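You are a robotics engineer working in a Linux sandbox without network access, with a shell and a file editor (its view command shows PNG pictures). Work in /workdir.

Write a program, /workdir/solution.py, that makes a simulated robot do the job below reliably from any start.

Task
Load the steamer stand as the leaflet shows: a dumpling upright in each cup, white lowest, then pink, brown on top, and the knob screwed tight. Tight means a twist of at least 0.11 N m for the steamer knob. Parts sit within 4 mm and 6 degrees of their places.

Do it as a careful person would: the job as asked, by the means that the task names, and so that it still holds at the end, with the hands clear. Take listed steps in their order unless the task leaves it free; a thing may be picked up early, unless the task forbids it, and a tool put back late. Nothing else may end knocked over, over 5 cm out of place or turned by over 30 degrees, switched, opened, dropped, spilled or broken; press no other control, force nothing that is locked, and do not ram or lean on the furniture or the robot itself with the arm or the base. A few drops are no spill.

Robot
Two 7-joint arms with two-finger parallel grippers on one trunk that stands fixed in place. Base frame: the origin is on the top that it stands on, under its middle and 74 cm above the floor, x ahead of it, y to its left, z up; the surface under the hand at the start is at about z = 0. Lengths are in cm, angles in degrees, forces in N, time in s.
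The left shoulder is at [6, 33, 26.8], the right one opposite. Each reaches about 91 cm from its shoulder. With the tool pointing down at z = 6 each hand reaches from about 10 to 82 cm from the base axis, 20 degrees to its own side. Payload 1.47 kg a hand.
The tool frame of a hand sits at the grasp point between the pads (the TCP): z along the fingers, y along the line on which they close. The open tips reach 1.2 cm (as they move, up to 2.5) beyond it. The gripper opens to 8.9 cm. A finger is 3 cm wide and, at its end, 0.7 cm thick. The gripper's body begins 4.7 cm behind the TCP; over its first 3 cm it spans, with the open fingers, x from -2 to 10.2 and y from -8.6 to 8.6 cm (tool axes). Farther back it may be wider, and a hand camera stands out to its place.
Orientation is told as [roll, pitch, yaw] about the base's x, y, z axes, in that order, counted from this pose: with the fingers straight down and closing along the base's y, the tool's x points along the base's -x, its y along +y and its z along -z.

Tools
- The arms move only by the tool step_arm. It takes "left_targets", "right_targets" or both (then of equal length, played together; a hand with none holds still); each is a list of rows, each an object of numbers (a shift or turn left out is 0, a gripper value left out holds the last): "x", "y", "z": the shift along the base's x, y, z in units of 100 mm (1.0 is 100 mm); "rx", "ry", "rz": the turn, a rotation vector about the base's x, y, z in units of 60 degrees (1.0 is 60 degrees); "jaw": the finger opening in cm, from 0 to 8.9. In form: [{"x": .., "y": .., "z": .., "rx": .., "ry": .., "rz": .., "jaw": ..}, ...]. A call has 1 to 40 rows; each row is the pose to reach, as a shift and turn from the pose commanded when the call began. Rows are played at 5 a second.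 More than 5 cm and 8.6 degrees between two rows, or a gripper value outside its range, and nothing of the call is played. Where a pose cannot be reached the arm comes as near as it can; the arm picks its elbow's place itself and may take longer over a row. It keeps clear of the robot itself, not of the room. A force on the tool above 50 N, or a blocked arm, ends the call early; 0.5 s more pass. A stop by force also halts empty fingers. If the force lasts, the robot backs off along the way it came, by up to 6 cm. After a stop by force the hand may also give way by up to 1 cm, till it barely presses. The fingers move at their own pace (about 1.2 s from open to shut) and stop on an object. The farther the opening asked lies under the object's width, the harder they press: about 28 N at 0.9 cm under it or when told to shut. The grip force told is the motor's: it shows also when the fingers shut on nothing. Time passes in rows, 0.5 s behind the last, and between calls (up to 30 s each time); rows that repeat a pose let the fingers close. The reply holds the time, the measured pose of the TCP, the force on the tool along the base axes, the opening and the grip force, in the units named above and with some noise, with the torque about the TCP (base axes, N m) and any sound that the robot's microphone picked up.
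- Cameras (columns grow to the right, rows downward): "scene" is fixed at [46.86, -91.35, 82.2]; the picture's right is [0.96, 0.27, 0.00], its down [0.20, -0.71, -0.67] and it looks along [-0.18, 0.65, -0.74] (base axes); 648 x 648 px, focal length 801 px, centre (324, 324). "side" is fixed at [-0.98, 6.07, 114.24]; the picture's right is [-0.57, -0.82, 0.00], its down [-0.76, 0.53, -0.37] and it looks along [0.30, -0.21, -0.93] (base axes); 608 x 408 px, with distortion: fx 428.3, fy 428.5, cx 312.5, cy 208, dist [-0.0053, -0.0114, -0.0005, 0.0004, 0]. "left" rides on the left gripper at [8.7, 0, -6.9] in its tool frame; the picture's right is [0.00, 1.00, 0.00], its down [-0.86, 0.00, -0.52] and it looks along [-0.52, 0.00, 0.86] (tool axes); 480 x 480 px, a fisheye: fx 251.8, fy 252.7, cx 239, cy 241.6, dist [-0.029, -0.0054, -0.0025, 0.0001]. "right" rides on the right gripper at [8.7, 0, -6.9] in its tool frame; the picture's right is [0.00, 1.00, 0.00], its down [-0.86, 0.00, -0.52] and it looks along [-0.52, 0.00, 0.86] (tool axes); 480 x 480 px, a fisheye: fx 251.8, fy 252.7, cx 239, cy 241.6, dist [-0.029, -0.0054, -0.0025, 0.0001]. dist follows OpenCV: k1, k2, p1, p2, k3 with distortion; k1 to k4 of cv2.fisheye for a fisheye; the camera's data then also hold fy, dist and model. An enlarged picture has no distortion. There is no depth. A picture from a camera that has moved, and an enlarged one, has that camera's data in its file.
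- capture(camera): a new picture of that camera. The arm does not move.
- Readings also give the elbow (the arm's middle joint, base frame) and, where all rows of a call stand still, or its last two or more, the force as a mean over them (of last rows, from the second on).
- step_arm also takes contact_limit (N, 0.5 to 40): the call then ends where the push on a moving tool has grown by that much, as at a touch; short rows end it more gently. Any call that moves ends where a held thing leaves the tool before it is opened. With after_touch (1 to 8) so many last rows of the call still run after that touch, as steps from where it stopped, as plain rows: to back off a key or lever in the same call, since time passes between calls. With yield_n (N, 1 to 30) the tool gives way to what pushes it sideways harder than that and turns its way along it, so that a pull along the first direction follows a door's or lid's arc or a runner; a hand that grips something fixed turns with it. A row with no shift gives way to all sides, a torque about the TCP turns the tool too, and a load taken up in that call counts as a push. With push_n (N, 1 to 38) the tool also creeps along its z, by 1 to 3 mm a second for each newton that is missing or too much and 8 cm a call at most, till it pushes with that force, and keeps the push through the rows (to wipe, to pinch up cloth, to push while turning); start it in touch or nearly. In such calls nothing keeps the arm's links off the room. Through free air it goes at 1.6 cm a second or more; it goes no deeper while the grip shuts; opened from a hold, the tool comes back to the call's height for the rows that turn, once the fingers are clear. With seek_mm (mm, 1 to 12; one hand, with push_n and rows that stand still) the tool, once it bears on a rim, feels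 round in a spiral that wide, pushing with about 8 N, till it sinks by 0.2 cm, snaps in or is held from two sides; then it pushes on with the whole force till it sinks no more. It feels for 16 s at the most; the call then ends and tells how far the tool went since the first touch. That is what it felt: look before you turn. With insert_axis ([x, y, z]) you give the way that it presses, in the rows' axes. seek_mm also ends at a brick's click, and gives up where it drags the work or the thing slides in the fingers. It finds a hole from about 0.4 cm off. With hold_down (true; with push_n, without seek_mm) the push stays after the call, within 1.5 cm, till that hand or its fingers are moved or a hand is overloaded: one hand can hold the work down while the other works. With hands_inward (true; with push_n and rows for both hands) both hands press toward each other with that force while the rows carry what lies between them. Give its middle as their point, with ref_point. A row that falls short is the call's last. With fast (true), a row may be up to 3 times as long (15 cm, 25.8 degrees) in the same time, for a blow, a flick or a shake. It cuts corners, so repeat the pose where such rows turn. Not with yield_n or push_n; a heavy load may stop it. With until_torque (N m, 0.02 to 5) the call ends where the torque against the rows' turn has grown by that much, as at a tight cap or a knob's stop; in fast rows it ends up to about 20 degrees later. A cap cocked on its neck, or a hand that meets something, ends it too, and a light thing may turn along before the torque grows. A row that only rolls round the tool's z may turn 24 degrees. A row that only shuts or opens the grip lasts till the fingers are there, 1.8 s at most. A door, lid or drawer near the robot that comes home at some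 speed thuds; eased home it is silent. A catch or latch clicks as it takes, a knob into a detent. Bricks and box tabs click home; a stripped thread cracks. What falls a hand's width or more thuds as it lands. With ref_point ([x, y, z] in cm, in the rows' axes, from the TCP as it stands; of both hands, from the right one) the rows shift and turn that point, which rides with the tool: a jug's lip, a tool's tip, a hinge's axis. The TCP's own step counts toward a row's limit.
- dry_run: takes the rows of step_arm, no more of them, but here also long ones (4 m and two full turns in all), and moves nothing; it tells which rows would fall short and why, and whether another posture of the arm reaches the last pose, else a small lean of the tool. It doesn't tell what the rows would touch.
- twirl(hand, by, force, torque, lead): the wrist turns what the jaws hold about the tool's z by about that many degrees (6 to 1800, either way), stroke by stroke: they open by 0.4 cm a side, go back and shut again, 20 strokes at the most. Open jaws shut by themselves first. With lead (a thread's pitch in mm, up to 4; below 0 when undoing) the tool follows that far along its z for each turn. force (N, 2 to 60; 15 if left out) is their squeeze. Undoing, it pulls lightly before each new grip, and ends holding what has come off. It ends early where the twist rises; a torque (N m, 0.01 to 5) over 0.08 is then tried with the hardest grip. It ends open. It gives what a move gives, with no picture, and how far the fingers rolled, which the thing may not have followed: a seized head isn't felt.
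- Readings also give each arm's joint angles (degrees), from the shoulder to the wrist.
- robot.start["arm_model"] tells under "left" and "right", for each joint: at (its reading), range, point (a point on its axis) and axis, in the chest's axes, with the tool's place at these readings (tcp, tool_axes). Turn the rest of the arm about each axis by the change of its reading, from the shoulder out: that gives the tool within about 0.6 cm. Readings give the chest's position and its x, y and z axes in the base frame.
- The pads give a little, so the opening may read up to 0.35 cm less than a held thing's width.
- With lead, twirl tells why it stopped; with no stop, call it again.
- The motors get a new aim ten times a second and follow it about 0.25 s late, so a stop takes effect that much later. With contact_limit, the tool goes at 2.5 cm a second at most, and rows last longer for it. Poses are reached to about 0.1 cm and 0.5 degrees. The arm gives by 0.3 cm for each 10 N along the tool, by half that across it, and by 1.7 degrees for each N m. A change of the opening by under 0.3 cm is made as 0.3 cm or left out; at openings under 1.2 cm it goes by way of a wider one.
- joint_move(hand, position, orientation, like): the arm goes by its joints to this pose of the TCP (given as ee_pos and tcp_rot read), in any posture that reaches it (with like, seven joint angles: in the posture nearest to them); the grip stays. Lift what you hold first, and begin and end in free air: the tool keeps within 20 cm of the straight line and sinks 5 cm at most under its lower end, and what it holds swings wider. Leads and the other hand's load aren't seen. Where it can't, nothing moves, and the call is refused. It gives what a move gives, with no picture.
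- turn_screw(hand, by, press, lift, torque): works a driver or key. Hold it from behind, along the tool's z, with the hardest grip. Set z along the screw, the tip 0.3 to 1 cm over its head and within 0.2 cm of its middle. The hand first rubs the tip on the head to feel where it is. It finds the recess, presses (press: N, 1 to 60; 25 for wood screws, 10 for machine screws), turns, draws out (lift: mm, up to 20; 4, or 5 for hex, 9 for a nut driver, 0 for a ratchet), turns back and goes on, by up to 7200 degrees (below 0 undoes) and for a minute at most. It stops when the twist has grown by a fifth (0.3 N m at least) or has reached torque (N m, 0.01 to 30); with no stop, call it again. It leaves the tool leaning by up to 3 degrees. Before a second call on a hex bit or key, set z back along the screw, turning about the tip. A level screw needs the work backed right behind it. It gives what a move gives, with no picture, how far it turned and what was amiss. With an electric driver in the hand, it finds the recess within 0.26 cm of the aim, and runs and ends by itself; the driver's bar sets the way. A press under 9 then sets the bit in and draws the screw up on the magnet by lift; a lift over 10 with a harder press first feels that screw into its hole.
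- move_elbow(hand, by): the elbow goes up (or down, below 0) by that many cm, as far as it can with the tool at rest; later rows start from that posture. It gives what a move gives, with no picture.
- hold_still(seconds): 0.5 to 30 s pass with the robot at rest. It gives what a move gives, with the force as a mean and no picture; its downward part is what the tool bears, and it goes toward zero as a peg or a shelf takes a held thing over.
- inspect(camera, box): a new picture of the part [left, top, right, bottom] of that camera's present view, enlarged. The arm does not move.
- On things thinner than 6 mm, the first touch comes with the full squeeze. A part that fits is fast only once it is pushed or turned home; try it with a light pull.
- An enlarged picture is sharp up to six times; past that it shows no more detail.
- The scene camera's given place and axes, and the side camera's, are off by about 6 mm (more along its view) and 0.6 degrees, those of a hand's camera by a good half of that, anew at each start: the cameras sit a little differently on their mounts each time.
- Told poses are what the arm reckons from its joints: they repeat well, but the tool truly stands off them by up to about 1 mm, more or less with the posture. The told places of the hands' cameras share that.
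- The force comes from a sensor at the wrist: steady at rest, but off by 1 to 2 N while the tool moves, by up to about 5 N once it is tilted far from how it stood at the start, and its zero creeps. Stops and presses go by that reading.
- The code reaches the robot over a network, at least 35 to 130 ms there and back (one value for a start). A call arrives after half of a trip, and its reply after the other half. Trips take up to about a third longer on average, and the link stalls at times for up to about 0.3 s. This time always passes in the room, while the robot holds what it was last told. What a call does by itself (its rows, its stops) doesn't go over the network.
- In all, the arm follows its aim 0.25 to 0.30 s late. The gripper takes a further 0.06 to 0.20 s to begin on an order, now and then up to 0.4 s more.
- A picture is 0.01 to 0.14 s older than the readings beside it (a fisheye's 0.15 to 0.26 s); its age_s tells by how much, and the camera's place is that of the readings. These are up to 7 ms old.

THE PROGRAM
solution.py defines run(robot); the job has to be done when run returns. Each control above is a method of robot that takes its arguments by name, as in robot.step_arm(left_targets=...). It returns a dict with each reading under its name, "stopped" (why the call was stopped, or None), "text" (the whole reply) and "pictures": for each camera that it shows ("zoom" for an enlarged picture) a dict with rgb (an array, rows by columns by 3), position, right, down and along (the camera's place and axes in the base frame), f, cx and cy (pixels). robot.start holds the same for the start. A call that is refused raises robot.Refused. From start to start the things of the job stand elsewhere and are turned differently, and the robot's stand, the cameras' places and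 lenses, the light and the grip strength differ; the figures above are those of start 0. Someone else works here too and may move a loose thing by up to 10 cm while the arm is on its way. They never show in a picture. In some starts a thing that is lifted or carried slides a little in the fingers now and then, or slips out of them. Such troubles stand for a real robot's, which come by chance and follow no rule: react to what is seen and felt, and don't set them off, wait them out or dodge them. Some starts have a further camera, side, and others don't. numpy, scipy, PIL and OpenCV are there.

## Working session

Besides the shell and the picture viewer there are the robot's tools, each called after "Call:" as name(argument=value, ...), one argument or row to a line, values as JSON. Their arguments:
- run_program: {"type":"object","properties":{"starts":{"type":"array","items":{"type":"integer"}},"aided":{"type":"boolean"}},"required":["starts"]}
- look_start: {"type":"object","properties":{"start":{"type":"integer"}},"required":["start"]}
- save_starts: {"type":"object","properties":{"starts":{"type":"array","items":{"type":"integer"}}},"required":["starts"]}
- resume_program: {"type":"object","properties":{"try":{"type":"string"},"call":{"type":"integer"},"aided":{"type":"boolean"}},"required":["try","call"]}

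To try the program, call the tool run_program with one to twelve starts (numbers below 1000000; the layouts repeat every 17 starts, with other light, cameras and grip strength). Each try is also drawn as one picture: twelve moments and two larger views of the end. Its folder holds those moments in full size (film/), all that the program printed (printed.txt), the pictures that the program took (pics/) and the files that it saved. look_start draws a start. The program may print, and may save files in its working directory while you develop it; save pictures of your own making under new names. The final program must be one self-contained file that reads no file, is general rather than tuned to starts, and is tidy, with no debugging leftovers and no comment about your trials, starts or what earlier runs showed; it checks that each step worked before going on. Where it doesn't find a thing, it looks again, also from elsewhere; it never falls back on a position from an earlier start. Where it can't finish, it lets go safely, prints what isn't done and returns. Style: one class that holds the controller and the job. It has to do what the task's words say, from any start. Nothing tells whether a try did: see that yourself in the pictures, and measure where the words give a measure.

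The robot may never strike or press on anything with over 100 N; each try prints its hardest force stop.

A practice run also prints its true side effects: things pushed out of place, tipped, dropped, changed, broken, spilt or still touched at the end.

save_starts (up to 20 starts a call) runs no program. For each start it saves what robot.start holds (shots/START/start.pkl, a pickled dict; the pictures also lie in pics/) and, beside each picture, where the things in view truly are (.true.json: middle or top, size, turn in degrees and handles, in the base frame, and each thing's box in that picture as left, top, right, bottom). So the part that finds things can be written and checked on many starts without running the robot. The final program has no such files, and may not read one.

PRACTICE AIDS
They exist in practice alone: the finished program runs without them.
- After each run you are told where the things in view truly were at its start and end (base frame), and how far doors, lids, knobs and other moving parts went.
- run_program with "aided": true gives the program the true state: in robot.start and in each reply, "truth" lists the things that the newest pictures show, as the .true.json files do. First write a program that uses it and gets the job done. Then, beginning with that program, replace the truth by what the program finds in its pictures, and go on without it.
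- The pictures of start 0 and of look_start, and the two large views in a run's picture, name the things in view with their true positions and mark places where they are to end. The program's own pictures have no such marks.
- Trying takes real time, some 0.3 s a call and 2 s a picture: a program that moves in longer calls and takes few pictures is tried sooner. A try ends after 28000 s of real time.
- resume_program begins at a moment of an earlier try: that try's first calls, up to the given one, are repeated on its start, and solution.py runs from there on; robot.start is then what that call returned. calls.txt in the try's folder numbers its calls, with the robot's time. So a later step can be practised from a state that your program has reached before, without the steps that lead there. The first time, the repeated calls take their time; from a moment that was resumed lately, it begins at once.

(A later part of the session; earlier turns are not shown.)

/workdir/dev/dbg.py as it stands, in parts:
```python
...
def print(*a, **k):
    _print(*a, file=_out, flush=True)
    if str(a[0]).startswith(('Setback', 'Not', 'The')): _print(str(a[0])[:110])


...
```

```bash
cd /workdir && ls src dev && wc -l src/* && grep -n "not where it was" -r src && grep -n "finds no way" -r src && head -80 runs/048_start68/calls.txt | cut -c1-200
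```

```text
dev:
a1.py
a2.py
aid.py
base.py
build.sh
dbg.py
e1.py
e10.py
e11.py
e12.py
e13.py
e14.py
e15.py
e16.py
e17.py
e18.py
e19.py
e2.py
e20.py
e21.py
e22.py
e23.py
e24.py
e3.py
e4.py
e5.py
e6.py
e7.py
e8.py
e9.py
ends.py
fake.py
final.py
final_v1.py
final_v2.py
kin.py
lib.py
m1.png
m2.png
m3.png
montage.py
mount0.pkl
mount1.pkl
mount10.pkl
mount12.pkl
mount2.pkl
mount3.pkl
mount4.pkl
mount5.pkl
mount6.pkl
mount7.pkl
mount8.pkl
mount9.pkl
old_job.py
raw.py
replay.py
show.py
sub.py
t1.py
t10.py
t11.py
t12.py
t13.py
t14.py
t15.py
t16.py
t17.py
t18.py
t19.py
t2.py
t20.py
t21.py
t22.py
t23.py
t24.py
t25.py
t26.py
t27.py
t3.py
t4.py
t5.py
t6.py
t7.py
t8.py
t9.py
v1.py
v10.py
v2.py
v3.py
v4.py
v5.py
v6.py
v7.py
v8.py
v9.py
vo.py
world.py
world0.pkl
world1.pkl
world10.pkl
world12.pkl
world2.pkl
world3.pkl
world4.pkl
world5.pkl
world6.pkl
world7.pkl
world8.pkl
world9.pkl
yaws.py

src:
10_head.py
20_vision.py
30_class.py
40_kin.py
50_plan.py
60_move.py
70_look.py
80_map.py
85_hand.py
90_job.py
   232 src/10_head.py
   203 src/20_vision.py
    26 src/30_class.py
   107 src/40_kin.py
   211 src/50_plan.py
    99 src/60_move.py
   235 src/70_look.py
   154 src/80_map.py
   208 src/85_hand.py
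   463 src/90_job.py
  1938 total
src/90_job.py:24:            raise Setback("the stand is not where it was")
src/85_hand.py:128:            raise Setback("the %s is not where it was" % named(thing))
src/85_hand.py:61:        raise Setback("the arm finds no way there")
1 3.4 s joint_move
2 6.3 s joint_move
3 6.3 s capture
4 8.7 s joint_move
5 8.7 s capture
6 11.2 s joint_move
7 11.3 s capture
8 12.8 s joint_move
9 12.9 s capture
10 15.1 s joint_move
11 15.2 s capture
12 21.5 s joint_move
13 22.6 s hold_still
14 22.6 s inspect
15 24.3 s joint_move
16 25.3 s hold_still
17 25.4 s inspect
18 28.4 s joint_move
19 29.5 s hold_still
20 29.6 s inspect
21 34.2 s joint_move
22 35.3 s hold_still
23 35.3 s inspect
24 36.9 s joint_move
25 37.9 s hold_still
26 38.0 s inspect
27 47.9 s step_arm
28 48.7 s step_arm
29 50.3 s joint_move
30 51.4 s hold_still
31 51.4 s inspect
32 53.3 s step_arm
33 53.3 s capture
34 56.7 s step_arm
35 58.2 s step_arm
36 59.0 s step_arm
37 60.4 s step_arm
38 62.7 s step_arm
39 62.7 s capture
40 64.0 s joint_move
41 66.1 s joint_move
42 67.1 s joint_move
43 68.1 s hold_still
44 68.2 s capture
45 69.8 s step_arm
46 73.2 s step_arm
47 73.3 s capture
48 80.0 s step_arm
49 81.3 s step_arm
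50 82.1 s step_arm
51 84.7 s step_arm
52 84.8 s inspect
53 86.4 s step_arm
54 87.2 s step_arm
55 89.8 s joint_move
56 90.8 s hold_still
57 90.9 s inspect
58 92.6 s step_arm
59 92.7 s inspect
60 95.0 s step_arm
61 97.0 s step_arm
62 97.8 s step_arm
63 99.2 s step_arm
64 101.5 s step_arm
65 101.5 s inspect
66 103.7 s joint_move
67 104.7 s joint_move
68 105.7 s hold_still
69 105.8 s inspect
70 108.1 s step_arm
71 108.2 s inspect
72 108.3 s capture
73 109.3 s step_arm
74 110.9 s step_arm
75 112.0 s step_arm
76 112.8 s step_arm
77 114.4 s step_arm
78 116.7 s step_arm
79 116.7 s inspect
80 118.3 s step_arm
```

View /workdir/runs/048_start68/film.png

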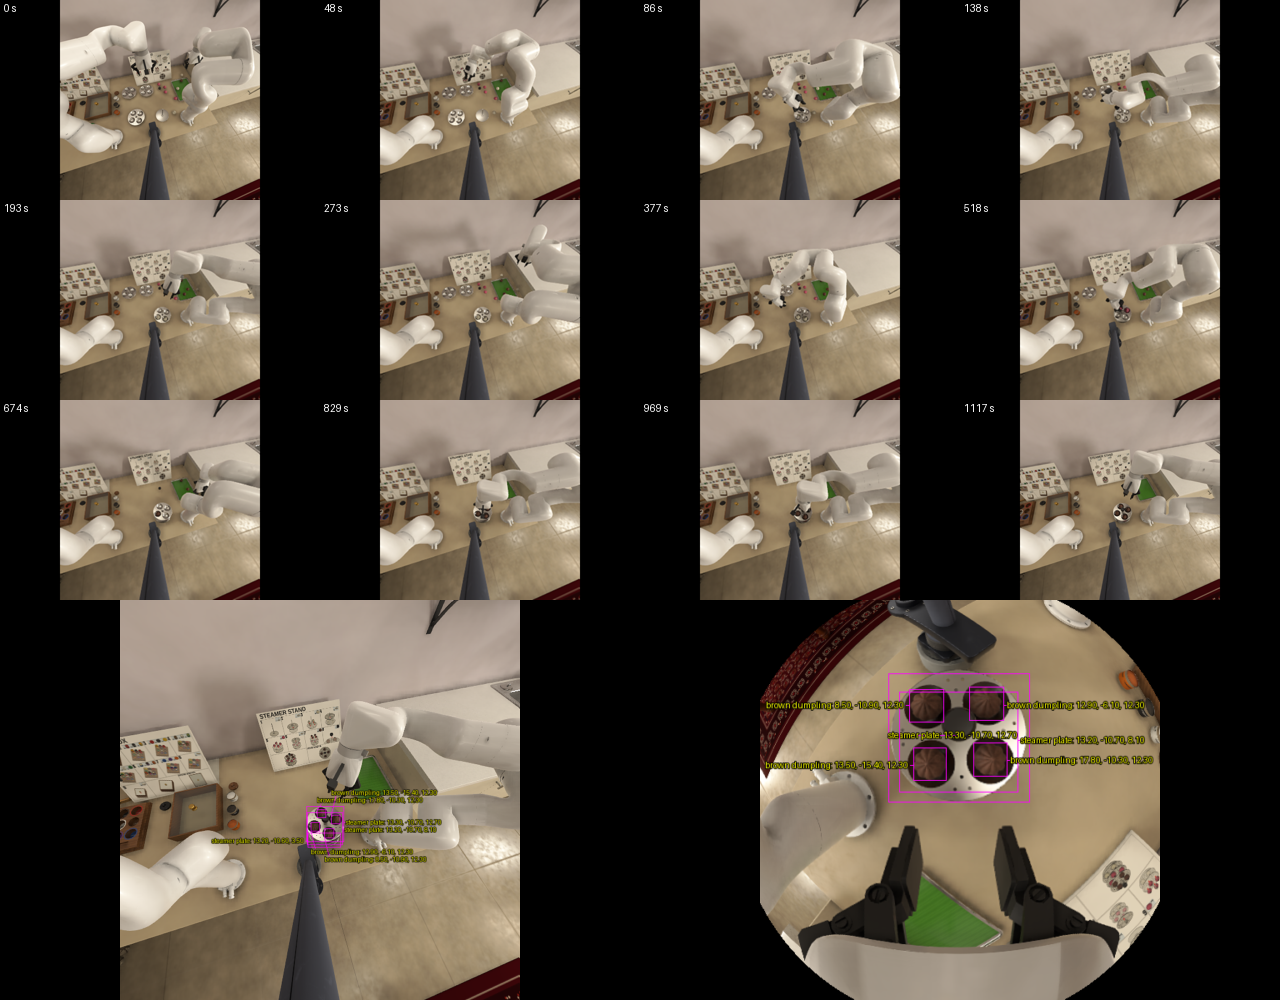

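```bash
cd /workdir && cat src/85_hand.py src/80_map.py
```

```text
    # ------------------------------------------------------------------ handling

    @staticmethod
    def grips(kind):
        """For each grip on an upright thing: the tool's axes at all azimuths, its foot in the tool frame, a cost."""
        azimuths = HUB_AZIMUTHS if kind == "plate" else AZIMUTHS
        return [(leaning(azimuths, tilt), np.array([x, 0, z]) - leaning(0, tilt).T @ UP * height, cost)
                for tilt, height, x, z, cost in GRIPS[kind]]

    def rise_at(self, thing):
        """The way up from a thing to where the arm may swing: clear of the stack, and of the arm's own base."""
        place = thing["place"]
        if apart(place, self.stand["place"]) < PLATE_RADIUS:
            return max(ROD_TOP + 0.5 - place[2], 7) * UP
        if thing["kind"] == "plate" and apart(place, self.stand["place"]) < 2 * PLATE_RADIUS:
            return 7 * UP + 4.5 * unit((place - self.stand["place"]) * [1, 1, 0])
        near, aside = (PLATE_RADIUS + 0.8, 3.0) if thing["kind"] == "plate" else (3.2, 4.5)
        if self.gap_to_pedestal(place + 5 * UP) < near:
            return 7 * UP + aside * unit(self.from_pedestal(place) * [1, 1, 0])
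        return 7 * UP

    def approaches(self, thing, slack=0.15, onward=lambda rots, offset: 0):
        """Ways to come at a standing thing; onward tells what a grip costs where the thing is to go."""
        kind, ways = thing["kind"], []
        for rots, offset, cost in self.grips(kind):
            offset = offset - rots[0].T @ UP * DROPS[0] * self.in_cup(thing)
            there = self.stations(thing["place"], offset, thing["rot"] @ rots, self.rise_at(thing),
                                  JAWS[kind][0], kind, [thing], slack)
            cost += onward(rots, offset) if there else 0
            ways += [dict(way, cost=way["cost"] + cost) for way in there if cost < 99]
            if any(way["cost"] < 6 for way in ways):
                break
        return ways

    def rescues(self, thing, slack=0.15):
        """Ways to come at a toppled thing, across its axis; best are those from which the hand can stand it up."""
        kind, axis, ways = thing["kind"], thing["rot"][:, 2], []
        for lean in LEANS:
            rots = leaning(heading(axis) + AZIMUTHS, lean)
            skew = abs(rots[:, :, 1] @ axis)
            pinch = PINCH - rots[0].T @ UP * 0.35 * abs(np.sin(np.radians(lean)))
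            for way in self.stations(middle(thing), pinch, rots[skew < (0.2 if slack > 0 else 2)], self.rise_at(thing),
                                     JAWS[kind][0], kind, [thing], slack):
                held = way["rot"].T @ thing["rot"]
                left = tilt_of(leaning(0, np.arange(LEANS[0], LEANS[-1] + 1)) @ held).min()
                cost = way["cost"] + 10 * abs(held[1, 2]) + left / 12 + 8 * (left > RIGHTING[kind]) + abs(lean) / 60
                ways.append(dict(way, cost=cost, offset=pinch - MIDDLE * held[:, 2]))
        return ways

    def hover(self, ways):
        """Go to the top of the best of these ways that the arm can get to."""
        def effort(way):
            return way["cost"] + np.linalg.norm(way["q"] - self.joints(self.hand)) / 400 + self.rng.uniform(0, whim)

        whim = max(self.scatter() - 2, 0)
        for way in sorted(ways, key=effort)[:4]:
            if self.travel(self.hand, way["q"]):
                self.settle()
                return way
        raise Setback("the arm finds no way there")

    def gripping(self, kind):
        """Whether the fingers feel as they do on this kind of thing."""
        least, most = JAWS[kind][3]
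        return least < self.opening(self.hand) < most and self.state[self.hand + "_grasp_force"] > 1.0

    def close_on(self, thing, way):
        """Bring the fingers down round a thing and close them."""
        goal = thing["place"] - way["rot"] @ way["offset"]
        if self.glide(goal, way["rot"], pace=0.5, rest=1, contact_limit=4):
            if not toppled(thing) or np.linalg.norm(self.pose(self.hand)[0] - goal) > 0.6:
                raise Setback("the fingers met something on their way to the %s" % named(thing))
            self.shift(0.15 * UP)
        self.set_jaw(JAWS[thing["kind"]][1])
        self.note("gripped", thing)
        if not self.gripping(thing["kind"]):
            raise Setback("the fingers did not get hold of the %s" % named(thing))

    def fetch(self, things, plan, stand_up=True):
        """Take one of these things along a way that plan(thing, slack) offers; a toppled one is stood up first."""
        if not things:
            raise Setback("the next part is not in sight")
        things = sorted(things, key=lambda thing: (thing["kind"] == "knob", toppled(thing),
                                                   apart(thing["place"], self.stand["place"])))
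        for slack in (0.15, -0.1, -0.35):
            for thing in things:
                for _ in range(8):
                    was = dict(thing)
                    ways = (self.rescues if toppled(was) else plan)(thing, slack)
                    if not ways:
                        break
                    self.set_jaw(JAWS[thing["kind"]][0])
                    way = self.hover(ways)
                    if not self.lies_as(thing, was, 1.2):
                        continue
                    self.glide(thing["place"] - way["rot"] @ way["offset"] + way["rise"] / 2, way["rot"], rest=3)
                    if not self.lies_as(thing, was, 0.4):
                        self.shift(way["rise"] / 2)
                        continue
                    self.pick(thing, way)
                    if not (stand_up and toppled(was)):
                        return thing
                    self.put_down()
        raise Setback("the hand has no way to the %s" % named(things[0]))

    def lies_as(self, thing, was, reach):
        """Look at a thing again; True if it lies much as it was thought to."""
        self.locate(thing, reach)
        leeway = 15 if thing["kind"] in PROFILES else 4
        return apart(middle(was), middle(thing)) < 0.8 and tilt_of(was["rot"].T @ thing["rot"]) < leeway

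    def pick(self, thing, way):
        """Take a thing along a way to it, and lift it."""
        self.close_on(thing, way)
        self.take_hold(thing)
        self.shift(way["rise"] / 10, pace=0.2)
        self.shift(way["rise"] * 0.9, pace=1.2, rest=2)
        self.check_held()

    def take_hold(self, thing):
        tool, axes = self.pose(self.hand)
        thing["in_hand"] = (thing["place"] - tool) @ axes, axes.T @ thing["rot"]
        self.held = thing

    def locate(self, thing, reach):
        if not self.measure(thing, reach=reach):
            raise Setback("the %s is not where it was" % named(thing))

    def check_held(self, view=None):
        if not (self.gripping(self.held["kind"]) and self.measure_held(view)):
            raise Setback("the %s has slipped in the fingers" % named(self.held))

    def carrying(self, foot, rise, yaws=AZIMUTHS, slack=0.15):
        """Ways to set the held thing down upright at foot, turned to one of the yaws."""
        (offset, rot), kind = self.held["in_hand"], self.held["kind"]
        return self.stations(foot, offset, turn(2, yaws) @ rot.T, rise * UP, JAWS[kind][2], kind, slack=slack)

    def hold_at(self, foot, yaw=None, **options):
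        """Bring the held thing's foot to a place, upright, and turned to yaw if one is given."""
        offset, rot = self.held["in_hand"]
        now = self.pose(self.hand)[1] @ rot
        righted = Rotation.align_vectors(UP, now[:, 2])[0].as_matrix() @ now
        if yaw is not None:
            righted = turn(2, wrap(yaw - heading(righted[:, 0]), 90)) @ righted
        return self.glide(foot - righted @ rot.T @ offset, righted @ rot.T, **options)

    def held_pose(self):
        (tool, axes), (offset, rot) = self.pose(self.hand), self.held["in_hand"]
        return tool + axes @ offset, axes @ rot

    def let_go(self, foot):
        """Open the fingers; the thing is then taken to stand at foot."""
        thing = self.held
        thing.update(place=foot, rot=turn(2, heading(self.held_pose()[1][:, 0])))
        self.held = None
        self.set_jaw(JAWS[thing["kind"]][2])

    def free_spots(self, radius):
        """Some spots of the bare table with room for a thing, the best first."""
        spots = grid((24, 52), (-76, self.border), 1.5).reshape(-1, 3)
        cost = (crowding(self.elbow_room(spots) - radius - 0.5, 6)
                + np.linalg.norm(spots - self.pose(self.hand)[0], axis=1) / 40
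                + 3 * (np.linalg.norm(spots - self.stand["place"], axis=1) < 20))
        if self.tray:
            cost += 99 * (self.outside_tray(spots) < 0)
        return [spots[k] for k in np.argsort(cost)[:60:10] if cost[k] < 99]

    def landings(self):
        """Ways to set the held thing on the table: upright, or so that it stands up, or else lying handier."""
        kind, (offset, rot) = self.held["kind"], self.held["in_hand"]
        spots = self.free_spots(PLATE_RADIUS if kind == "plate" else 3.0)
        turns = [turn(2, AZIMUTHS) @ rot.T] + [leaning(AZIMUTHS, lean) for lean in np.linspace(LEANS[0], LEANS[-1], 16)]
        for rots in sorted(turns, key=lambda rots: tilt_of(rots[0] @ rot)):
            tilt = tilt_of(rots[0] @ rot)
            if tilt > RIGHTING[kind] and all(abs(tilt - lying) > 8 for lying in TOPPLED.get(kind, ())):
                continue
            height = MIDDLE * (rots[0] @ rot)[2, 2] - underside(kind, rots[0] @ rot)
            for spot in spots:
                ways = self.stations(spot + (height + 0.15) * UP, offset + MIDDLE * rot[:, 2], rots, 7 * UP,
                                     JAWS[kind][0], kind)
                if tilt > RIGHTING[kind]:
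                    ways = list({round(heading(way["rot"][:, 1]) / 40): way for way in ways[::-1]}.values())
                    for way in ways:
                        lying = dict(kind=kind, place=resting(kind, spot, way["rot"] @ rot), rot=way["rot"] @ rot)
                        way["cost"] += min([later["cost"] for later in self.rescues(lying)], default=50)
                if ways:
                    return spot, ways
        raise Setback("no free spot was found for the %s" % named(self.held))

    def put_down(self):
        """Set the held thing on a free spot of the table, and see how it comes to rest."""
        thing, (spot, ways) = self.held, self.landings()
        self.hover(ways)
        if not self.gripping(thing["kind"]):
            raise Setback("the %s has slipped out of the fingers" % named(thing))
        self.measure_held()
        self.shift((1.5 - spot_under(thing)[2]) * UP, pace=0.5, contact_limit=3)
        if not self.state["stopped"]:
            self.shift(-1.35 * UP, pace=0.12, rest=1, contact_limit=2)
        thing["place"], thing["rot"] = self.held_pose()
        stands_up = tilt_of(thing["rot"]) <= RIGHTING[thing["kind"]] + 5
        rot = turn(2, heading(thing["rot"][:, 0])) if stands_up else thing["rot"]
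        thing.update(place=resting(thing["kind"], spot_under(thing) * [1, 1, 0], rot), rot=rot)
        self.held = None
        self.set_jaw(JAWS[thing["kind"]][0])
        self.shift(7 * UP, pace=1.0, rest=2)
        self.locate(thing, 1.8)
    # ------------------------------------------------------------------ mapping the table

    def scatter(self):
        """How much to vary looks and grips, so that a try that failed is not simply repeated."""
        return min(2.0 * self.stalled, 6) * (len(self.stack()) <= self.reached)

    def survey(self):
        """Wide pictures of the whole table from above."""
        views, scatter = [], self.scatter()
        for eye in ((20, -5), (42, -5), (36, -33), (38, -56), (18, -60)):
            try:
                self.go_and_look(eye + self.rng.uniform(-scatter, scatter, 2), 46 - scatter, -20,
                                 azimuths=range(-120, -40, 15) if eye[1] < -50 else range(0, 360, 15))
            except Setback:
                continue
            views.append(self.capture())
        if not views:
            raise Setback("the arm cannot get above the table")
        return views

    def map_room(self, views):
        """Find the leaflet and the counter, and with them the wall and the shelf."""
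        views = [self.corrected(view, self.mount) for view in views]

        def best(kind, places, yaws):
            places, found = places.reshape(-1, 1, 3), []
            for rot in turn(2, yaws):
                points, tangents = outline(kind, places, rot, None)
                score = sum((agreement(view, points, tangents) * in_picture(view, points)
                             * (project(view, points)[..., 1] < 0.62 * len(view["rgb"]))).mean(1) for view in views)
                found.append((score.max(), places[score.argmax(), 0], rot))
            score, place, rot = max(found, key=lambda row: row[0])
            self.note("room", kind, score, place)
            if score < 0.6:
                raise Setback("the %s was not found" % kind)
            return place, rot

        x, y, _ = best("leaflet", grid((45, 66), (-75, -20), 0.4), [0])[0]
        leaflet = best("leaflet", grid((x - 2, x + 2), (y - 2, y + 2), 0.2), np.arange(-5, 5.1))
        x, y, _ = best("counter", grid((5, 25), (y - 36, y - 15), 0.3), [0])[0]
        wall = leaflet[0][0] + LEAFLET_RISE[0] + 3.5
        self.leaflet = leaflet
        self.blocks = MAST + [((wall, -300, 0), (200, 300, 200)),
                              ((x - 0.3, -300, 0), (200, y + 0.4, COUNTER_TOP + 0.2)),
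                              ((wall - 26, -300, 44), (200, y - 3, 200))]

    def overhead(self, views, z):
        """The views laid over each other on the level z: edge directions, and colours against the table's."""
        field = tone = total = 0
        cells, coarse = MAP + z * UP, MAP[2::5, 2::5] + z * UP
        stack = [thing for thing in self.things if "tier" in thing and thing["place"][2] > z]
        for view in views:
            view = self.corrected(view, self.mount)
            steepness = np.clip(unit(view["place"] - coarse)[..., 2] - 0.55, 0, 1)
            weight = self.unhidden(view, coarse, stack) * steepness ** 2
            weight = cv2.resize(weight.astype(np.float32), MAP.shape[1::-1])[..., None]
            seen = tones(sample(view["rgb"], project(view, cells)))
            if (weight > 0.02).any():
                field = field + edge_field(seen)["direction"] * weight
                tone = tone + (seen - np.median(seen[weight[..., 0] > 0.02], 0)) * weight
                total = total + weight
        return field / (total + 0.005), tone / (total + 1e-6)

    def map_things(self, views):
        """Find the stand, the tray and everything that is not on the stand yet."""
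        def turned(field, cell):
            window = cv2.getRectSubPix(field[..., 0], (91, 91), (float(cell[1]), float(cell[0]))), cv2.getRectSubPix(
                field[..., 1], (91, 91), (float(cell[1]), float(cell[0])))
            rots = turn(2, np.arange(0, 90, 3.0))
            cups = circles(*[(x, y, 0, CUP_RADIUS, 60) for x, y, _ in CUPS])
            return max(rots, key=lambda rot: match(np.dstack(window), cups[0] @ rot.T, cups[1] @ rot.T)[45, 45])

        def discs_in(field, circle):
            bases = [np.zeros(3)] + [arm["points"][0] for arm in self.arm.values()]
            return [cell for cell in peaks(match(field, *circle), 4, 0.48)
                    if min(apart(MAP[cell], base) for base in bases) > 10]

        rim = circles((0, 0, 0, PLATE_RADIUS - 0.05, 200))
        if self.border is not None and len(self.plates) < 3 and len(self.stack()) == 1 + 5 * len(self.plates):
            # A plate that left the fingers over the rod has gone down it.
            seat = self.plate_seat(len(self.plates))
            field = self.overhead(views, seat[2] + DECK)[0]
            for cell in [cell for cell in discs_in(field, rim) if apart(MAP[cell], seat) < 1][:1]:
                self.plates.append(dict(kind="plate", place=seat, rot=turned(field, cell), tier=len(self.plates)))
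                self.things.append(self.plates[-1])
        top = self.plates[-1] if self.plates else None
        field = self.overhead(views, top["place"][2] + DECK if top else FOOT_TOP)[0]
        cells = discs_in(field, rim if top else circles((0, 0, 0, FOOT_RADIUS, 200)))
        if top:
            cells = sorted((cell for cell in cells if apart(MAP[cell], top["place"]) < 12),
                           key=lambda cell: apart(MAP[cell], top["place"]))
        if not cells:
            raise Setback("the stand was not found")
        if top:
            spin = wrap(heading(turned(field, cells[0])[:, 0]) - heading(top["rot"][:, 0]), 90)
            self.shift_stack(top["place"], MAP[cells[0]], spin if apart(top["place"], MAP[cells[0]]) > 1.5 else 0)
        else:
            self.stand = dict(upright("stand", MAP[cells[0]]), tier=-1)
            self.things = [self.stand]
        self.things = [thing for thing in self.things if "tier" in thing]

        # A plate that was dropped may lie higher than the table.
        for lift in (0, 0.8, 1.6, 2.4, 3.2):
            field = self.overhead(views, DECK + lift)[0] if self.missing("plate") else 0 * field
            for cell in discs_in(field, rim):
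                if self.missing("plate") and all(apart(MAP[cell], thing["place"]) > (8 if "tier" in thing else 4)
                                                 for thing in self.things):
                    self.things.append(dict(kind="plate", place=MAP[cell] + lift * UP, rot=turned(field, cell)))
        field, tone = self.overhead(views, DECK)
        discs = [(thing["place"], PLATE_RADIUS if thing["kind"] == "plate" else FOOT_RADIUS)
                 for thing in self.things if thing["kind"] in EDGES]
        border = max(place[1] + radius for place, radius in discs) if self.border is None else self.border

        self.tray = None
        leaf = cv2.morphologyEx((tone[..., 1] < -0.3).astype(np.uint8), cv2.MORPH_OPEN, np.ones((5, 5)))
        count, labels, stats, _ = cv2.connectedComponentsWithStats(leaf)
        if count > 1 and stats[1:, 4].max() * MAP_PITCH ** 2 > 200:
            centre, size, yaw = cv2.minAreaRect(MAP[labels == 1 + stats[1:, 4].argmax()][:, :2].astype(np.float32))
            self.tray = np.r_[centre, 0], turn(2, yaw + 90 * (size[1] > size[0]))

        score, tone = roundness(field), cv2.GaussianBlur(tone, (0, 0), 0.55 / MAP_PITCH)
        for cell in peaks(score, 2, 0.4):
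            kind, off = likeness(tone[cell], TONES)
            if (off < 2.2 - 0.9 * (score[cell] < 0.55) and MAP[cell][1] < border
                    and all(apart(MAP[cell], place) > radius + 0.3 for place, radius in discs) and self.missing(kind)):
                self.things.append(upright(kind, self.on_ground(MAP[cell])))
        self.note("map", views)

    def fence_off(self):
        """Whatever stands to the left of the steamer's parts belongs to someone else: keep off it."""
        if len(self.loose("plate")) < 3:
            raise Setback("not all plates are in sight")
        self.border = max(plate["place"][1] for plate in self.loose("plate")) + PLATE_RADIUS + 0.5
        self.blocks = self.blocks + [((8, self.border, 0), (80, 200, 9)),
                                     ((self.leaflet[0][0], self.border + 3, 0), (80, 200, 27))]
        self.clutter = HUB_TOP

    def on_ground(self, place):
        """The place at the height of what lies under it."""
        return np.r_[place[:2], TRAY_FLOOR if self.tray and self.outside_tray(place) < -1 else 0]

    def loose(self, kind):
        return [thing for thing in self.things if thing["kind"] == kind and "tier" not in thing]

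    def missing(self, kind):
        return sum(thing["kind"] == kind for thing in self.things) < COUNTS.get(kind, 0)

    def shift_stack(self, was, now, spin, but=None):
        """Move the stand and its load as its axis went from was to now and it turned by spin."""
        for thing in self.things:
            if "tier" in thing and thing is not but:
                thing["place"] = np.r_[now[:2], was[2]] + turn(2, spin) @ (thing["place"] - was)
                thing["rot"] = turn(2, spin) @ thing["rot"]
```

```bash
cd /workdir && cat src/90_job.py
```

```text
    # ------------------------------------------------------------------ the stack

    def top(self):
        return self.plates[-1] if self.plates else self.stand

    def stack(self):
        return [thing for thing in self.things if "tier" in thing]

    def stacked(self, kind):
        return [thing for thing in self.stack() if thing["kind"] == kind]

    def plate_seat(self, tier):
        return self.stand["place"] + (COLLAR_TOP + tier * HUB_TOP) * UP

    def seat(self, cup):
        return self.top()["place"] + self.top()["rot"] @ CUPS[cup]

    def measure_stack(self, view=None, yaws=NEAR_YAW):
        """Look at the top of the stack and bring the poses of all its parts up to date."""
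        top = self.top()
        was = top["place"]
        if not self.measure(top, view, 0.8, yaws):
            raise Setback("the stand is not where it was")
        top["place"][2] = was[2]
        self.shift_stack(was, top["place"], 0, but=top)
        for thing in self.stack():
            if "cup" in thing and thing["tier"] == top["tier"]:
                thing["place"] = self.seat(thing["cup"])

    def make_room(self):
        """Set the stand a little aside if a plate on it would meet the arm's base or a loose thing."""
        here = self.stand["place"]
        if self.elbow_room(here, self.stack() + self.loose("plate")) > PLATE_RADIUS + 0.6:
            return
        spots = here + grid((-4, 4.1), (-4, 4.1), 0.25).reshape(-1, 3)
        shifts = np.linalg.norm(spots - here, axis=1)
        merit = np.minimum(self.elbow_room(spots, self.stack()), PLATE_RADIUS + 1.4) - 0.3 * shifts - 99 * (shifts > 4)
        aside = spots[merit.argmax()] - here
        (rots, offset, _), opening = self.grips("stand")[0], JAWS["stand"][0]
        self.set_jaw(opening)
        way = self.hover(self.stations(here, offset, rots, 6 * UP + aside / 2, opening, "stand", [self.stand]))
        self.measure_stack()
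        self.glide(self.stand["place"] - way["rot"] @ offset + 5 * UP, way["rot"])
        self.close_on(self.stand, way)
        start = self.pose(self.hand)[0]
        self.shift(0.3 * UP)
        self.shift(aside, pace=0.4, contact_limit=8)
        self.shift(-0.3 * UP, rest=1)
        self.shift_stack(self.stand["place"], self.stand["place"] + self.pose(self.hand)[0] - start, 0)
        self.set_jaw(opening)
        self.shift(6 * UP, rest=2)
        self.measure_stack()

    def walled_in(self, thing):
        """Whether the stack, as it grows, will keep the hand from a small thing before that thing's turn comes."""
        tier = COLOURS.index(thing["kind"]) if thing["kind"] in COLOURS else len(COLOURS) - 1
        if tier < len(self.plates) or apart(thing["place"], self.stand["place"]) > 20:
            return False
        if toppled(thing):
            return True
        foot, present = self.plate_seat(tier), self.things
        self.things = [thing, self.stand, upright("plate", foot)] + [
            upright(COLOURS[tier], foot + cup) for cup in ring(CUP_CIRCLE, range(0, 360, 45), CUP_FLOOR)]
        ways_then = self.approaches(thing, 0.0)
        self.things = present
        return not ways_then and bool(self.approaches(thing, -0.35))

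    def misplaced(self, thing):
        """Whether a small thing lies loose on a plate, or where the stack is to grow."""
        if thing["kind"] not in PROFILES or "tier" in thing:
            return False
        spot = spot_under(thing)
        on_plate = any(apart(spot, plate["place"]) < PLATE_RADIUS and spot[2] >= plate["place"][2]
                       for plate in self.loose("plate") + self.plates[-1:])
        in_the_way = not self.plates and apart(spot, self.stand["place"]) < PLATE_RADIUS + 2.3
        return on_plate or in_the_way or self.walled_in(thing)

    def carry_off(self):
        """Set all misplaced things on the free table."""
        left = list(filter(self.misplaced, self.things))
        while left:
            taken = self.fetch(left, self.approaches, stand_up=False)
            left = [thing for thing in left if thing is not taken]
            self.put_down()

    # ------------------------------------------------------------------ plates

    def best_facing(self):
        """The yaw of the plates that lets the hand get to all four cups most easily."""
        def effort(yaw):
            costs = []
            for foot in self.plate_seat(0), self.plate_seat(2):
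                for cup in ring(CUP_CIRCLE, yaw + np.arange(0, 360, 90), CUP_FLOOR):
                    ways = next(filter(None, (self.ways_into(foot + cup, offset, rots, COLOURS[0])
                                              for rots, offset, _ in self.grips(COLOURS[0]))), [dict(cost=40)])
                    costs.append(ways[0]["cost"])
            return np.linalg.norm(costs)

        return min(range(0, 90, 15), key=effort)

    def thread_on(self, axis, home, yaw=None):
        """Lower the held thing over the rod's end until its foot is below home; where it butts, try a little aside."""
        across = unit(self.pose(self.hand)[1][:, 1] * [1, 1, 0])
        for deeper, aside in PECKS:
            self.hold_at(axis + deeper * np.cross(across, UP) + aside * across + (ROD_TOP + 0.35) * UP, yaw, rest=3)
            self.shift(-1.3 * UP, pace=0.1, contact_limit=5)
            self.check_held()
            self.note("peck", self.held, deeper, aside, self.held["place"])
            if self.held["place"][2] < home:
                return
            self.shift((ROD_TOP + 0.35 - self.held["place"][2]) * UP)
        raise Setback("the %s does not go onto the rod" % named(self.held))

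    def add_plate(self):
        """Thread a plate onto the rod, its cups over those of the lowest plate, and lower it to its seat."""
        seat = COLLAR_TOP + len(self.plates) * HUB_TOP
        rise, (rots, offset, _) = ROD_TOP + 1.0 - seat, self.grips("plate")[0]
        facing = heading(self.plates[0]["rot"][:, 0]) if self.plates else self.best_facing()
        onto = self.stations(self.stand["place"] + seat * UP, offset, turn(2, facing) @ rots, rise * UP,
                             JAWS["plate"][2], "plate")

        def plan(plate, slack):
            ways = []
            for way in self.approaches(plate, slack):
                costs = [last["cost"] for last in onto
                         if abs(wrap(heading((last["rot"] @ way["rot"].T @ plate["rot"])[:, 0]) - facing, 90)) <= 5]
                if costs:
                    ways.append(dict(way, cost=way["cost"] + min(costs)))
            return ways

        plate = self.fetch(list(filter(propped, self.loose("plate"))) or self.loose("plate"), plan)
        self.hover(self.carrying(self.stand["place"] + seat * UP, rise, facing + np.arange(0, 360, 90)))
        for _ in range(3):
            view = self.capture()
            self.check_held(view)
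            self.measure_stack(view)
            if apart(plate["place"], self.stand["place"]) < 0.15:
                break
            self.hold_at(self.stand["place"] + (ROD_TOP + 0.7) * UP, facing, rest=3)
        self.thread_on(self.stand["place"], ROD_TOP - 0.65, facing)
        for _ in range(4):
            self.shift((seat - 0.3 - self.held_pose()[0][2]) * UP, pace=0.5, contact_limit=5)
            self.note("down", plate, self.held_pose()[0])
            if self.held_pose()[0][2] < seat + 0.25:
                break
            self.check_held()
        else:
            raise Setback("the plate does not slide down the rod")
        self.let_go(self.stand["place"] + seat * UP)
        plate["tier"] = len(self.plates)
        self.plates.append(plate)
        self.shift(rise * UP, rest=2)
        self.measure_stack(yaws=ANY_YAW)
        self.true_up()

    def true_up(self):
        """Turn the top plate by its hub until its cups lie over those of the lowest plate."""
        plate = self.top()
        for _ in range(0 if self.stacked("knob") else 3):
            skew = wrap(heading(self.plates[0]["rot"][:, 0]) - heading(plate["rot"][:, 0]), 90)
            ways = self.approaches(plate) if abs(skew) > 2.5 else []
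            if not ways:
                return
            self.set_jaw(JAWS["plate"][0])
            way = self.hover(ways)
            self.measure_stack()
            self.close_on(plate, way)
            self.take_hold(plate)
            self.hold_at(plate["place"], heading(plate["rot"][:, 0]) + np.clip(skew, -25, 25),
                         twist=3, rest=1, contact_limit=8)
            self.let_go(plate["place"])
            self.shift(way["rise"], rest=2)
            self.measure_stack(yaws=ANY_YAW)

    # ------------------------------------------------------------------ dumplings

    def ways_into(self, seat, offset, rots, colour, skip=(), slack=-0.35):
        """Ways to bring a dumpling into a cup; where the fingers have no room there, they let go a little higher."""
        for drop in DROPS:
            ways = self.stations(seat + drop * UP, offset, rots, (ROD_TOP + 0.5 - seat[2]) * UP,
                                 JAWS[colour][2], colour, skip, slack)
            if ways:
                return [dict(way, drop=drop * UP, cost=way["cost"] + 12 * (drop - DROPS[0])) for way in ways]
        return []

    def add_dumpling(self, colour, cup):
        """Set a dumpling upright in a cup of the top plate."""
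        def plan(dumpling, slack):
            def onward(rots, offset):
                ways = self.ways_into(self.seat(cup), offset, rots, colour, [dumpling])
                return ways[0]["cost"] if ways else 99

            return self.approaches(dumpling, slack, onward)

        dumpling = self.fetch(self.loose(colour), plan)
        offset, rot = dumpling["in_hand"]
        way = self.hover(self.ways_into(self.seat(cup), offset, turn(2, AZIMUTHS) @ rot.T, colour, slack=-0.5))
        self.measure_stack()
        self.hold_at(self.seat(cup) + 4 * UP, rest=2)
        self.check_held()
        self.measure_stack(self.capture())
        aim = self.seat(cup) + DRAW * np.cross(self.pose(self.hand)[1][:, 1], UP)
        self.hold_at(aim + 2 * UP)
        self.hold_at(aim + way["drop"], pace=0.4, rest=1, contact_limit=4)
        self.note("lowered", dumpling, self.seat(cup), self.held_pose()[0])
        self.let_go(self.seat(cup))
        dumpling.update(tier=self.top()["tier"], cup=cup)
        self.shift(4 * UP, pace=1.0)
        self.shift(way["rise"] - 4 * UP, rest=2)
        view = self.enlarge(self.top()["place"] + 2 * UP, PLATE_RADIUS + 0.8)
        self.measure_stack(view)
        if not self.measure(dumpling, view, 0.4) or toppled(dumpling):
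            del dumpling["tier"], dumpling["cup"]
            raise Setback("a %s dumpling does not stand in its cup" % colour)
        self.note("placed", dumpling, self.seat(cup))

    def review(self, plate):
        """See from above what lies on a plate; only what stands well in a cup of its own tier counts as loaded."""
        self.go_and_look(plate["place"], ROD_TOP + 19, -20, -3)
        self.settle()
        view, tier = self.enlarge(plate["place"] + 2 * UP, PLATE_RADIUS + 1), plate.get("tier")
        if tier is not None:
            self.measure_stack(view, ANY_YAW)
        elif not self.measure(plate, view, 1.5):
            self.things = [thing for thing in self.things if thing is not plate]
            return
        self.things = [thing for thing in self.things if thing["kind"] not in PROFILES
                       or apart(thing["place"], plate["place"]) > PLATE_RADIUS or thing.get("tier", tier) != tier]
        steel = tone_at(view, plate["place"] + BRIDGES @ plate["rot"].T)
        for cup, seat in enumerate(plate["place"] + CUPS @ plate["rot"].T):
            thing = self.recognise(seat, view, steel, 0.68)
            if thing:
                self.things.append(thing)
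                stands_well = tilt_of(thing["rot"]) < 5 and apart(thing["place"], seat) < 0.32
                if stands_well and tier is not None and thing["kind"] == COLOURS[tier]:
                    thing.update(tier=tier, cup=cup)
                self.note("reviewed", thing, seat)

    def recognise(self, spot, view, steel, least):
        """The missing small thing, if any, that rests about at a spot over a plate of this colour."""
        thing = upright(likeness(tone_at(view, spot + PATCH) - steel, TINTS)[0], spot)
        self.note("tint", thing["kind"], tone_at(view, spot + PATCH) - steel)
        # White is nearly the colour of the steel, so it takes the clearer outline.
        least = least if thing["kind"] == "white" else 0.45
        if (self.missing(thing["kind"]) and self.measure(thing, view, 0.9, least=least)
                and all(np.linalg.norm(middle(thing) - middle(other)) > 2.2 for other in self.things)):
            return thing
        return None

    def find_strays(self, plate):
        """Look from several sides for missing things that lie on a plate outside its cups, at any height."""
        views = self.look_round(plate, [(ROD_TOP + 19, -20, -3, 0, 180)]
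                                + [(ROD_TOP + 17, 0, 9, side, 45) for side in (-110, 0, 110)])
        levels = plate["place"][2] + np.arange(DECK + 0.4, HUB_TOP + 1.5, 0.4)
        scores = np.dstack([roundness(self.overhead(views, z)[0]) for z in levels])
        steel = tone_at(views[0], plate["place"] + BRIDGES @ plate["rot"].T)
        self.note("strays", plate, views)
        for cell in peaks(scores.max(2), 2, 0.3):
            spot = MAP[cell] + (levels[scores[cell].argmax()] - MIDDLE) * UP
            thing = 1 < apart(spot, plate["place"]) < PLATE_RADIUS and self.recognise(spot, views[0], steel, 0.45)
            if thing:
                thing["place"], thing["rot"], support = self.fit(thing, views, np.diag([0.5] * 3 + [10] * 3), 0.5)
                self.note("measure", thing, views[0], support)
                if support > 0.58:
                    self.things.append(thing)
                    # Its neighbours are in the fingers' way: they come off the plate too.
                    for other in self.stacked(COLOURS[plate["tier"]]) if "tier" in plate else []:
                        if apart(other["place"], middle(thing)) < 4.5:
                            del other["tier"], other["cup"]

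    def fill(self, colour):
        """Bring the top plate to where it has a dumpling standing well in each cup."""
        for _ in range(3):
            self.carry_off()
            for cup in sorted({0, 1, 2, 3} - {thing["cup"] for thing in self.stacked(colour)}):
                self.add_dumpling(colour, cup)
            self.true_up()
            self.review(self.top())
            if len(self.stacked(colour)) == 4:
                return
        raise Setback("the %s dumplings do not stay in their cups" % colour)

    # ------------------------------------------------------------------ the knob

    def add_knob(self):
        """Set the knob on the end of the rod."""
        knob, rise = self.fetch(self.loose("knob"), self.approaches), 4.0
        self.hover(self.carrying(self.stand["place"] + KNOB_SEAT * UP, rise))
        self.check_held()
        self.measure_stack(self.capture())
        self.hold_at(self.stand["place"] + (KNOB_SEAT + rise - 0.2) * UP, rest=3)
        self.check_held()
        self.thread_on(self.measure_rod(), ROD_TOP - 0.38)
        self.let_go(knob["place"])
        knob["tier"] = len(self.plates)
        self.shift(rise * UP, rest=2)

    def stroking(self, knob):
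        """Ways to come straight down on the knob that leave room for a stroke."""
        hand, opening, ways = self.hand, JAWS["knob"][0], []
        tool, (rots, offset, _) = hand_balls(opening), self.grips("knob")[0]
        for way in self.stations(knob["place"], offset, rots, 4 * UP, opening, "knob", [knob]):
            q = way["low"] + np.outer(np.linspace(0, STROKE, 7), np.eye(7)[6])
            p = self.arm_balls(hand, q, tool)[0][:, -len(tool):]
            gap = np.minimum(self.arm_gap(hand, q, tool), (self.gap_to_room(p) - tool[:, 3]).min(1) - 1)
            cost = way["cost"] + (crowding(gap, 2.5) + self.awkwardness(hand, q)
                                  + 99 * (self.joint_room(hand, q) < 0)).max()
            if cost < 20:
                ways.append(dict(way, cost=cost))
        return ways

    def measure_knob(self, knob):
        """Bring the pose of the knob on the rod up to date; it is about as high as it was."""
        view = self.enlarge(knob["place"] + UP, 2.6)
        foot, _, support = self.fit(knob, [view], np.diag([0.1, 0.1, 0.5, 0, 0, 0])[:3], 0.5)
        self.note("measure", dict(knob, place=foot), view, support)
        if support < 0.45:
            del knob["tier"]
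            raise Setback("the knob is not on the rod")
        knob["place"] = foot

    def screw_down(self, knob):
        """Run the knob down the thread stroke by stroke, then tighten it."""
        self.set_jaw(JAWS["knob"][0])
        way = self.hover(self.stroking(knob))
        self.measure_stack()
        snug = False
        for stroke in range(48):
            if stroke % 4 == 0 or snug:
                if stroke:
                    self.measure_stack(self.capture())
                knob["place"] = np.r_[self.stand["place"][:2], knob["place"][2]]
                self.measure_knob(knob)
            self.close_on(knob, way)
            if snug and knob["place"][2] < KNOB_SEAT + 0.22 and self.tighten():
                break
            snug = self.step(self.rows(-0.03 * UP, -STROKE * UP, twist=9, rest=1), until_torque=0.1)
            self.note("stroke", knob, stroke)
            drag = self.force()
            self.set_jaw(JAWS["knob"][2])
            # A hand that turns off the rod's axis drags the stand: it gives way for the next stroke.
            way["offset"] = way["offset"] - GIVE * ((drag - self.force()) * [1, 1, 0]) @ way["rot"]
            self.glide(knob["place"] - way["rot"] @ way["offset"], way["rot"], twist=20, rest=1)
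        else:
            raise Setback("the knob does not come tight")
        self.set_jaw(JAWS["knob"][0])
        self.step(self.rows(6.5 * UP, rest=2))

    def tighten(self):
        """Turn the gripped knob in small steps while pushing the stand down; True once the twist is reached."""
        slack, twists = self.state[self.hand + "_ft_torque"][2], []
        self.step([{}] * 8, push_n=PUSH, hold_down=True)
        while len(twists) < 20:
            self.step(self.rows(0 * UP, -3 * UP, rest=2))
            twists.append(self.state[self.hand + "_ft_torque"][2] - slack)
            if len(twists) > 1 and min(twists[-2:]) > TWIST:
                self.note("tight", np.array(twists))
                self.twist = twists[-1]
                return True
        self.note("not tight", np.array(twists))
        return False

    # ------------------------------------------------------------------ the job

    def get_bearings(self):
        """Map the table; the first time, also map the room and calibrate the camera."""
        self.travel("left", PARKED)
        views, first = self.survey(), self.border is None
        if first:
            self.map_room(views)
            self.map_things(views)
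            self.clutter = 9.0
            self.calibrate()
            self.map_room(views)
        self.map_things(views)
        if first:
            self.fence_off()
        for plate in self.loose("plate") + self.plates[-1:]:
            if not first or any(map(self.missing, COUNTS)):
                self.review(plate)
        for plate in self.plates[-1:] + self.loose("plate"):
            if any(map(self.missing, PROFILES)):
                self.find_strays(plate)

    def uncover(self):
        """A plate that lies on other things may hide what is missing: set it on the free table and look again."""
        if any(map(propped, self.things)) and any(map(self.missing, COUNTS)) and self.free_spots(PLATE_RADIUS):
            self.fetch(list(filter(propped, self.things)), self.approaches)
            self.put_down()
            self.get_bearings()

    def load(self):
        """Do what is left of the job, in its order."""
        self.uncover()
        for tier, colour in enumerate(COLOURS):
            if len(self.plates) == tier:
                self.carry_off()
                self.make_room()
                self.carry_off()
                self.add_plate()
                if any(map(self.missing, COUNTS)):
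                    self.get_bearings()
            if len(self.plates) == tier + 1:
                self.fill(colour)
        if self.loose("knob"):
            self.carry_off()
            self.add_knob()
        elif not self.stacked("knob"):
            # It may have left the fingers on the rod's end; screwing it down begins with a look at that.
            self.things.append(dict(upright("knob", self.stand["place"] + (ROD_TOP - 0.55) * UP), tier=3))
        if not self.twist:
            self.screw_down(self.stacked("knob")[0])
        self.fill(COLOURS[-1])

    def back_off(self):
        """Get the hand clear and empty."""
        self.settle()
        if self.held is not None and ("tier" in self.held or not self.gripping(self.held["kind"])):
            self.things = [thing for thing in self.things if thing is not self.held or "tier" in thing]
            self.held = None
        if self.held is None:
            self.set_jaw(min(self.opening(self.hand) + 0.9, 8.9))
        place = self.pose(self.hand)[0]
        height = ROD_TOP + 6 if self.stand and apart(place, self.stand["place"]) < 11 else 11
        if place[2] < height:
            self.step(self.rows((height - place[2]) * UP, pace=1.0))
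        if self.held is not None:
            self.put_down()

    def undone(self):
        """The steps that are not done, in words."""
        steps = [step for tier, colour in enumerate(COLOURS)
                 for step, done in (("plate %d" % (tier + 1), tier < len(self.plates)),
                                    ("the %s dumplings" % colour, len(self.stacked(colour)) == 4)) if not done]
        return steps + ["the knob"] * (not self.twist)

    def work(self):
        """Try the job until it is done, or until several tries in a row have brought it no further."""
        troubles = Setback, self.robot.Refused, ValueError
        while self.stalled < 7:
            try:
                if self.stalled:
                    self.back_off()
                self.get_bearings()
                self.load()
                break
            except troubles as trouble:
                print("Setback: %s." % trouble)
            self.stalled = 1 if len(self.stack()) > self.reached else self.stalled + 1
            self.reached = max(self.reached, len(self.stack()))
        else:
            try:
                self.back_off()
            except troubles:
                if self.held is not None:
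                    self.step(self.rows(-self.pose(self.hand)[0][2] * UP, pace=0.5), contact_limit=3)
                    self.set_jaw(JAWS[self.held["kind"]][0])
                    self.step(self.rows(10 * UP))
        if self.undone():
            print("Not done: %s." % ", ".join(self.undone()))
        else:
            print("The steamer stand is loaded, and its knob is tightened to %.2f N m." % self.twist)
```

```bash
cd /workdir && cat > /tmp/sb.py <<'E'
import glob,sys,cv2,numpy as np
ims=[]
for s in sys.argv[2:]:
    r='/workdir/runs/%s_start%s'%(sys.argv[1],s)
    C=[l.split() for l in open(r+'/calls.txt')]
    names=[c[-1] for c in C]
    P=sorted(glob.glob(r+'/pics/*.png'),key=lambda p:int(p.split('/')[-1].split('_')[0]))
    # surveys: 4+ captures separated only by joint moves
    i=0;S=[]
    while i<len(names):
        if names[i]=='capture':
            j=i;n=0
            while j<len(names) and names[j] in('capture','joint_move'):
                n+=names[j]=='capture'; j+=1
            if n>=4: S.append(i+1)
            i=j
        else: i+=1
    print(s,S,len(P),[p.split('/')[-1] for p in P[:8]])
    idx=[k+1 for k,n in enumerate(names) if n in('capture','inspect')]
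    print(len(idx))
E
python /tmp/sb.py 048 62 65 67 68 69 71
```

```text
62 [5, 254] 151 ['000_scene.png', '000_left.png', '000_right.png', '000_side.png', '006_right.png', '008_right.png', '011_right.png', '013_right.png']
147
65 [4, 98, 202] 167 ['000_scene.png', '000_left.png', '000_right.png', '000_side.png', '005_right.png', '007_right.png', '010_right.png', '012_right.png']
163
67 [4, 151, 269] 172 ['000_scene.png', '000_left.png', '000_right.png', '000_side.png', '005_right.png', '007_right.png', '010_right.png', '012_right.png']
168
68 [3, 123, 155, 196, 249, 523] 196 ['000_scene.png', '000_left.png', '000_right.png', '000_side.png', '004_right.png', '006_right.png', '008_right.png', '011_right.png']
192
69 [4, 184, 217] 176 ['000_scene.png', '000_left.png', '000_right.png', '000_side.png', '005_right.png', '007_right.png', '010_right.png', '012_right.png']
172
71 [4, 93] 155 ['000_scene.png', '000_left.png', '000_right.png', '000_side.png', '005_right.png', '007_right.png', '010_right.png', '012_right.png']
151
```

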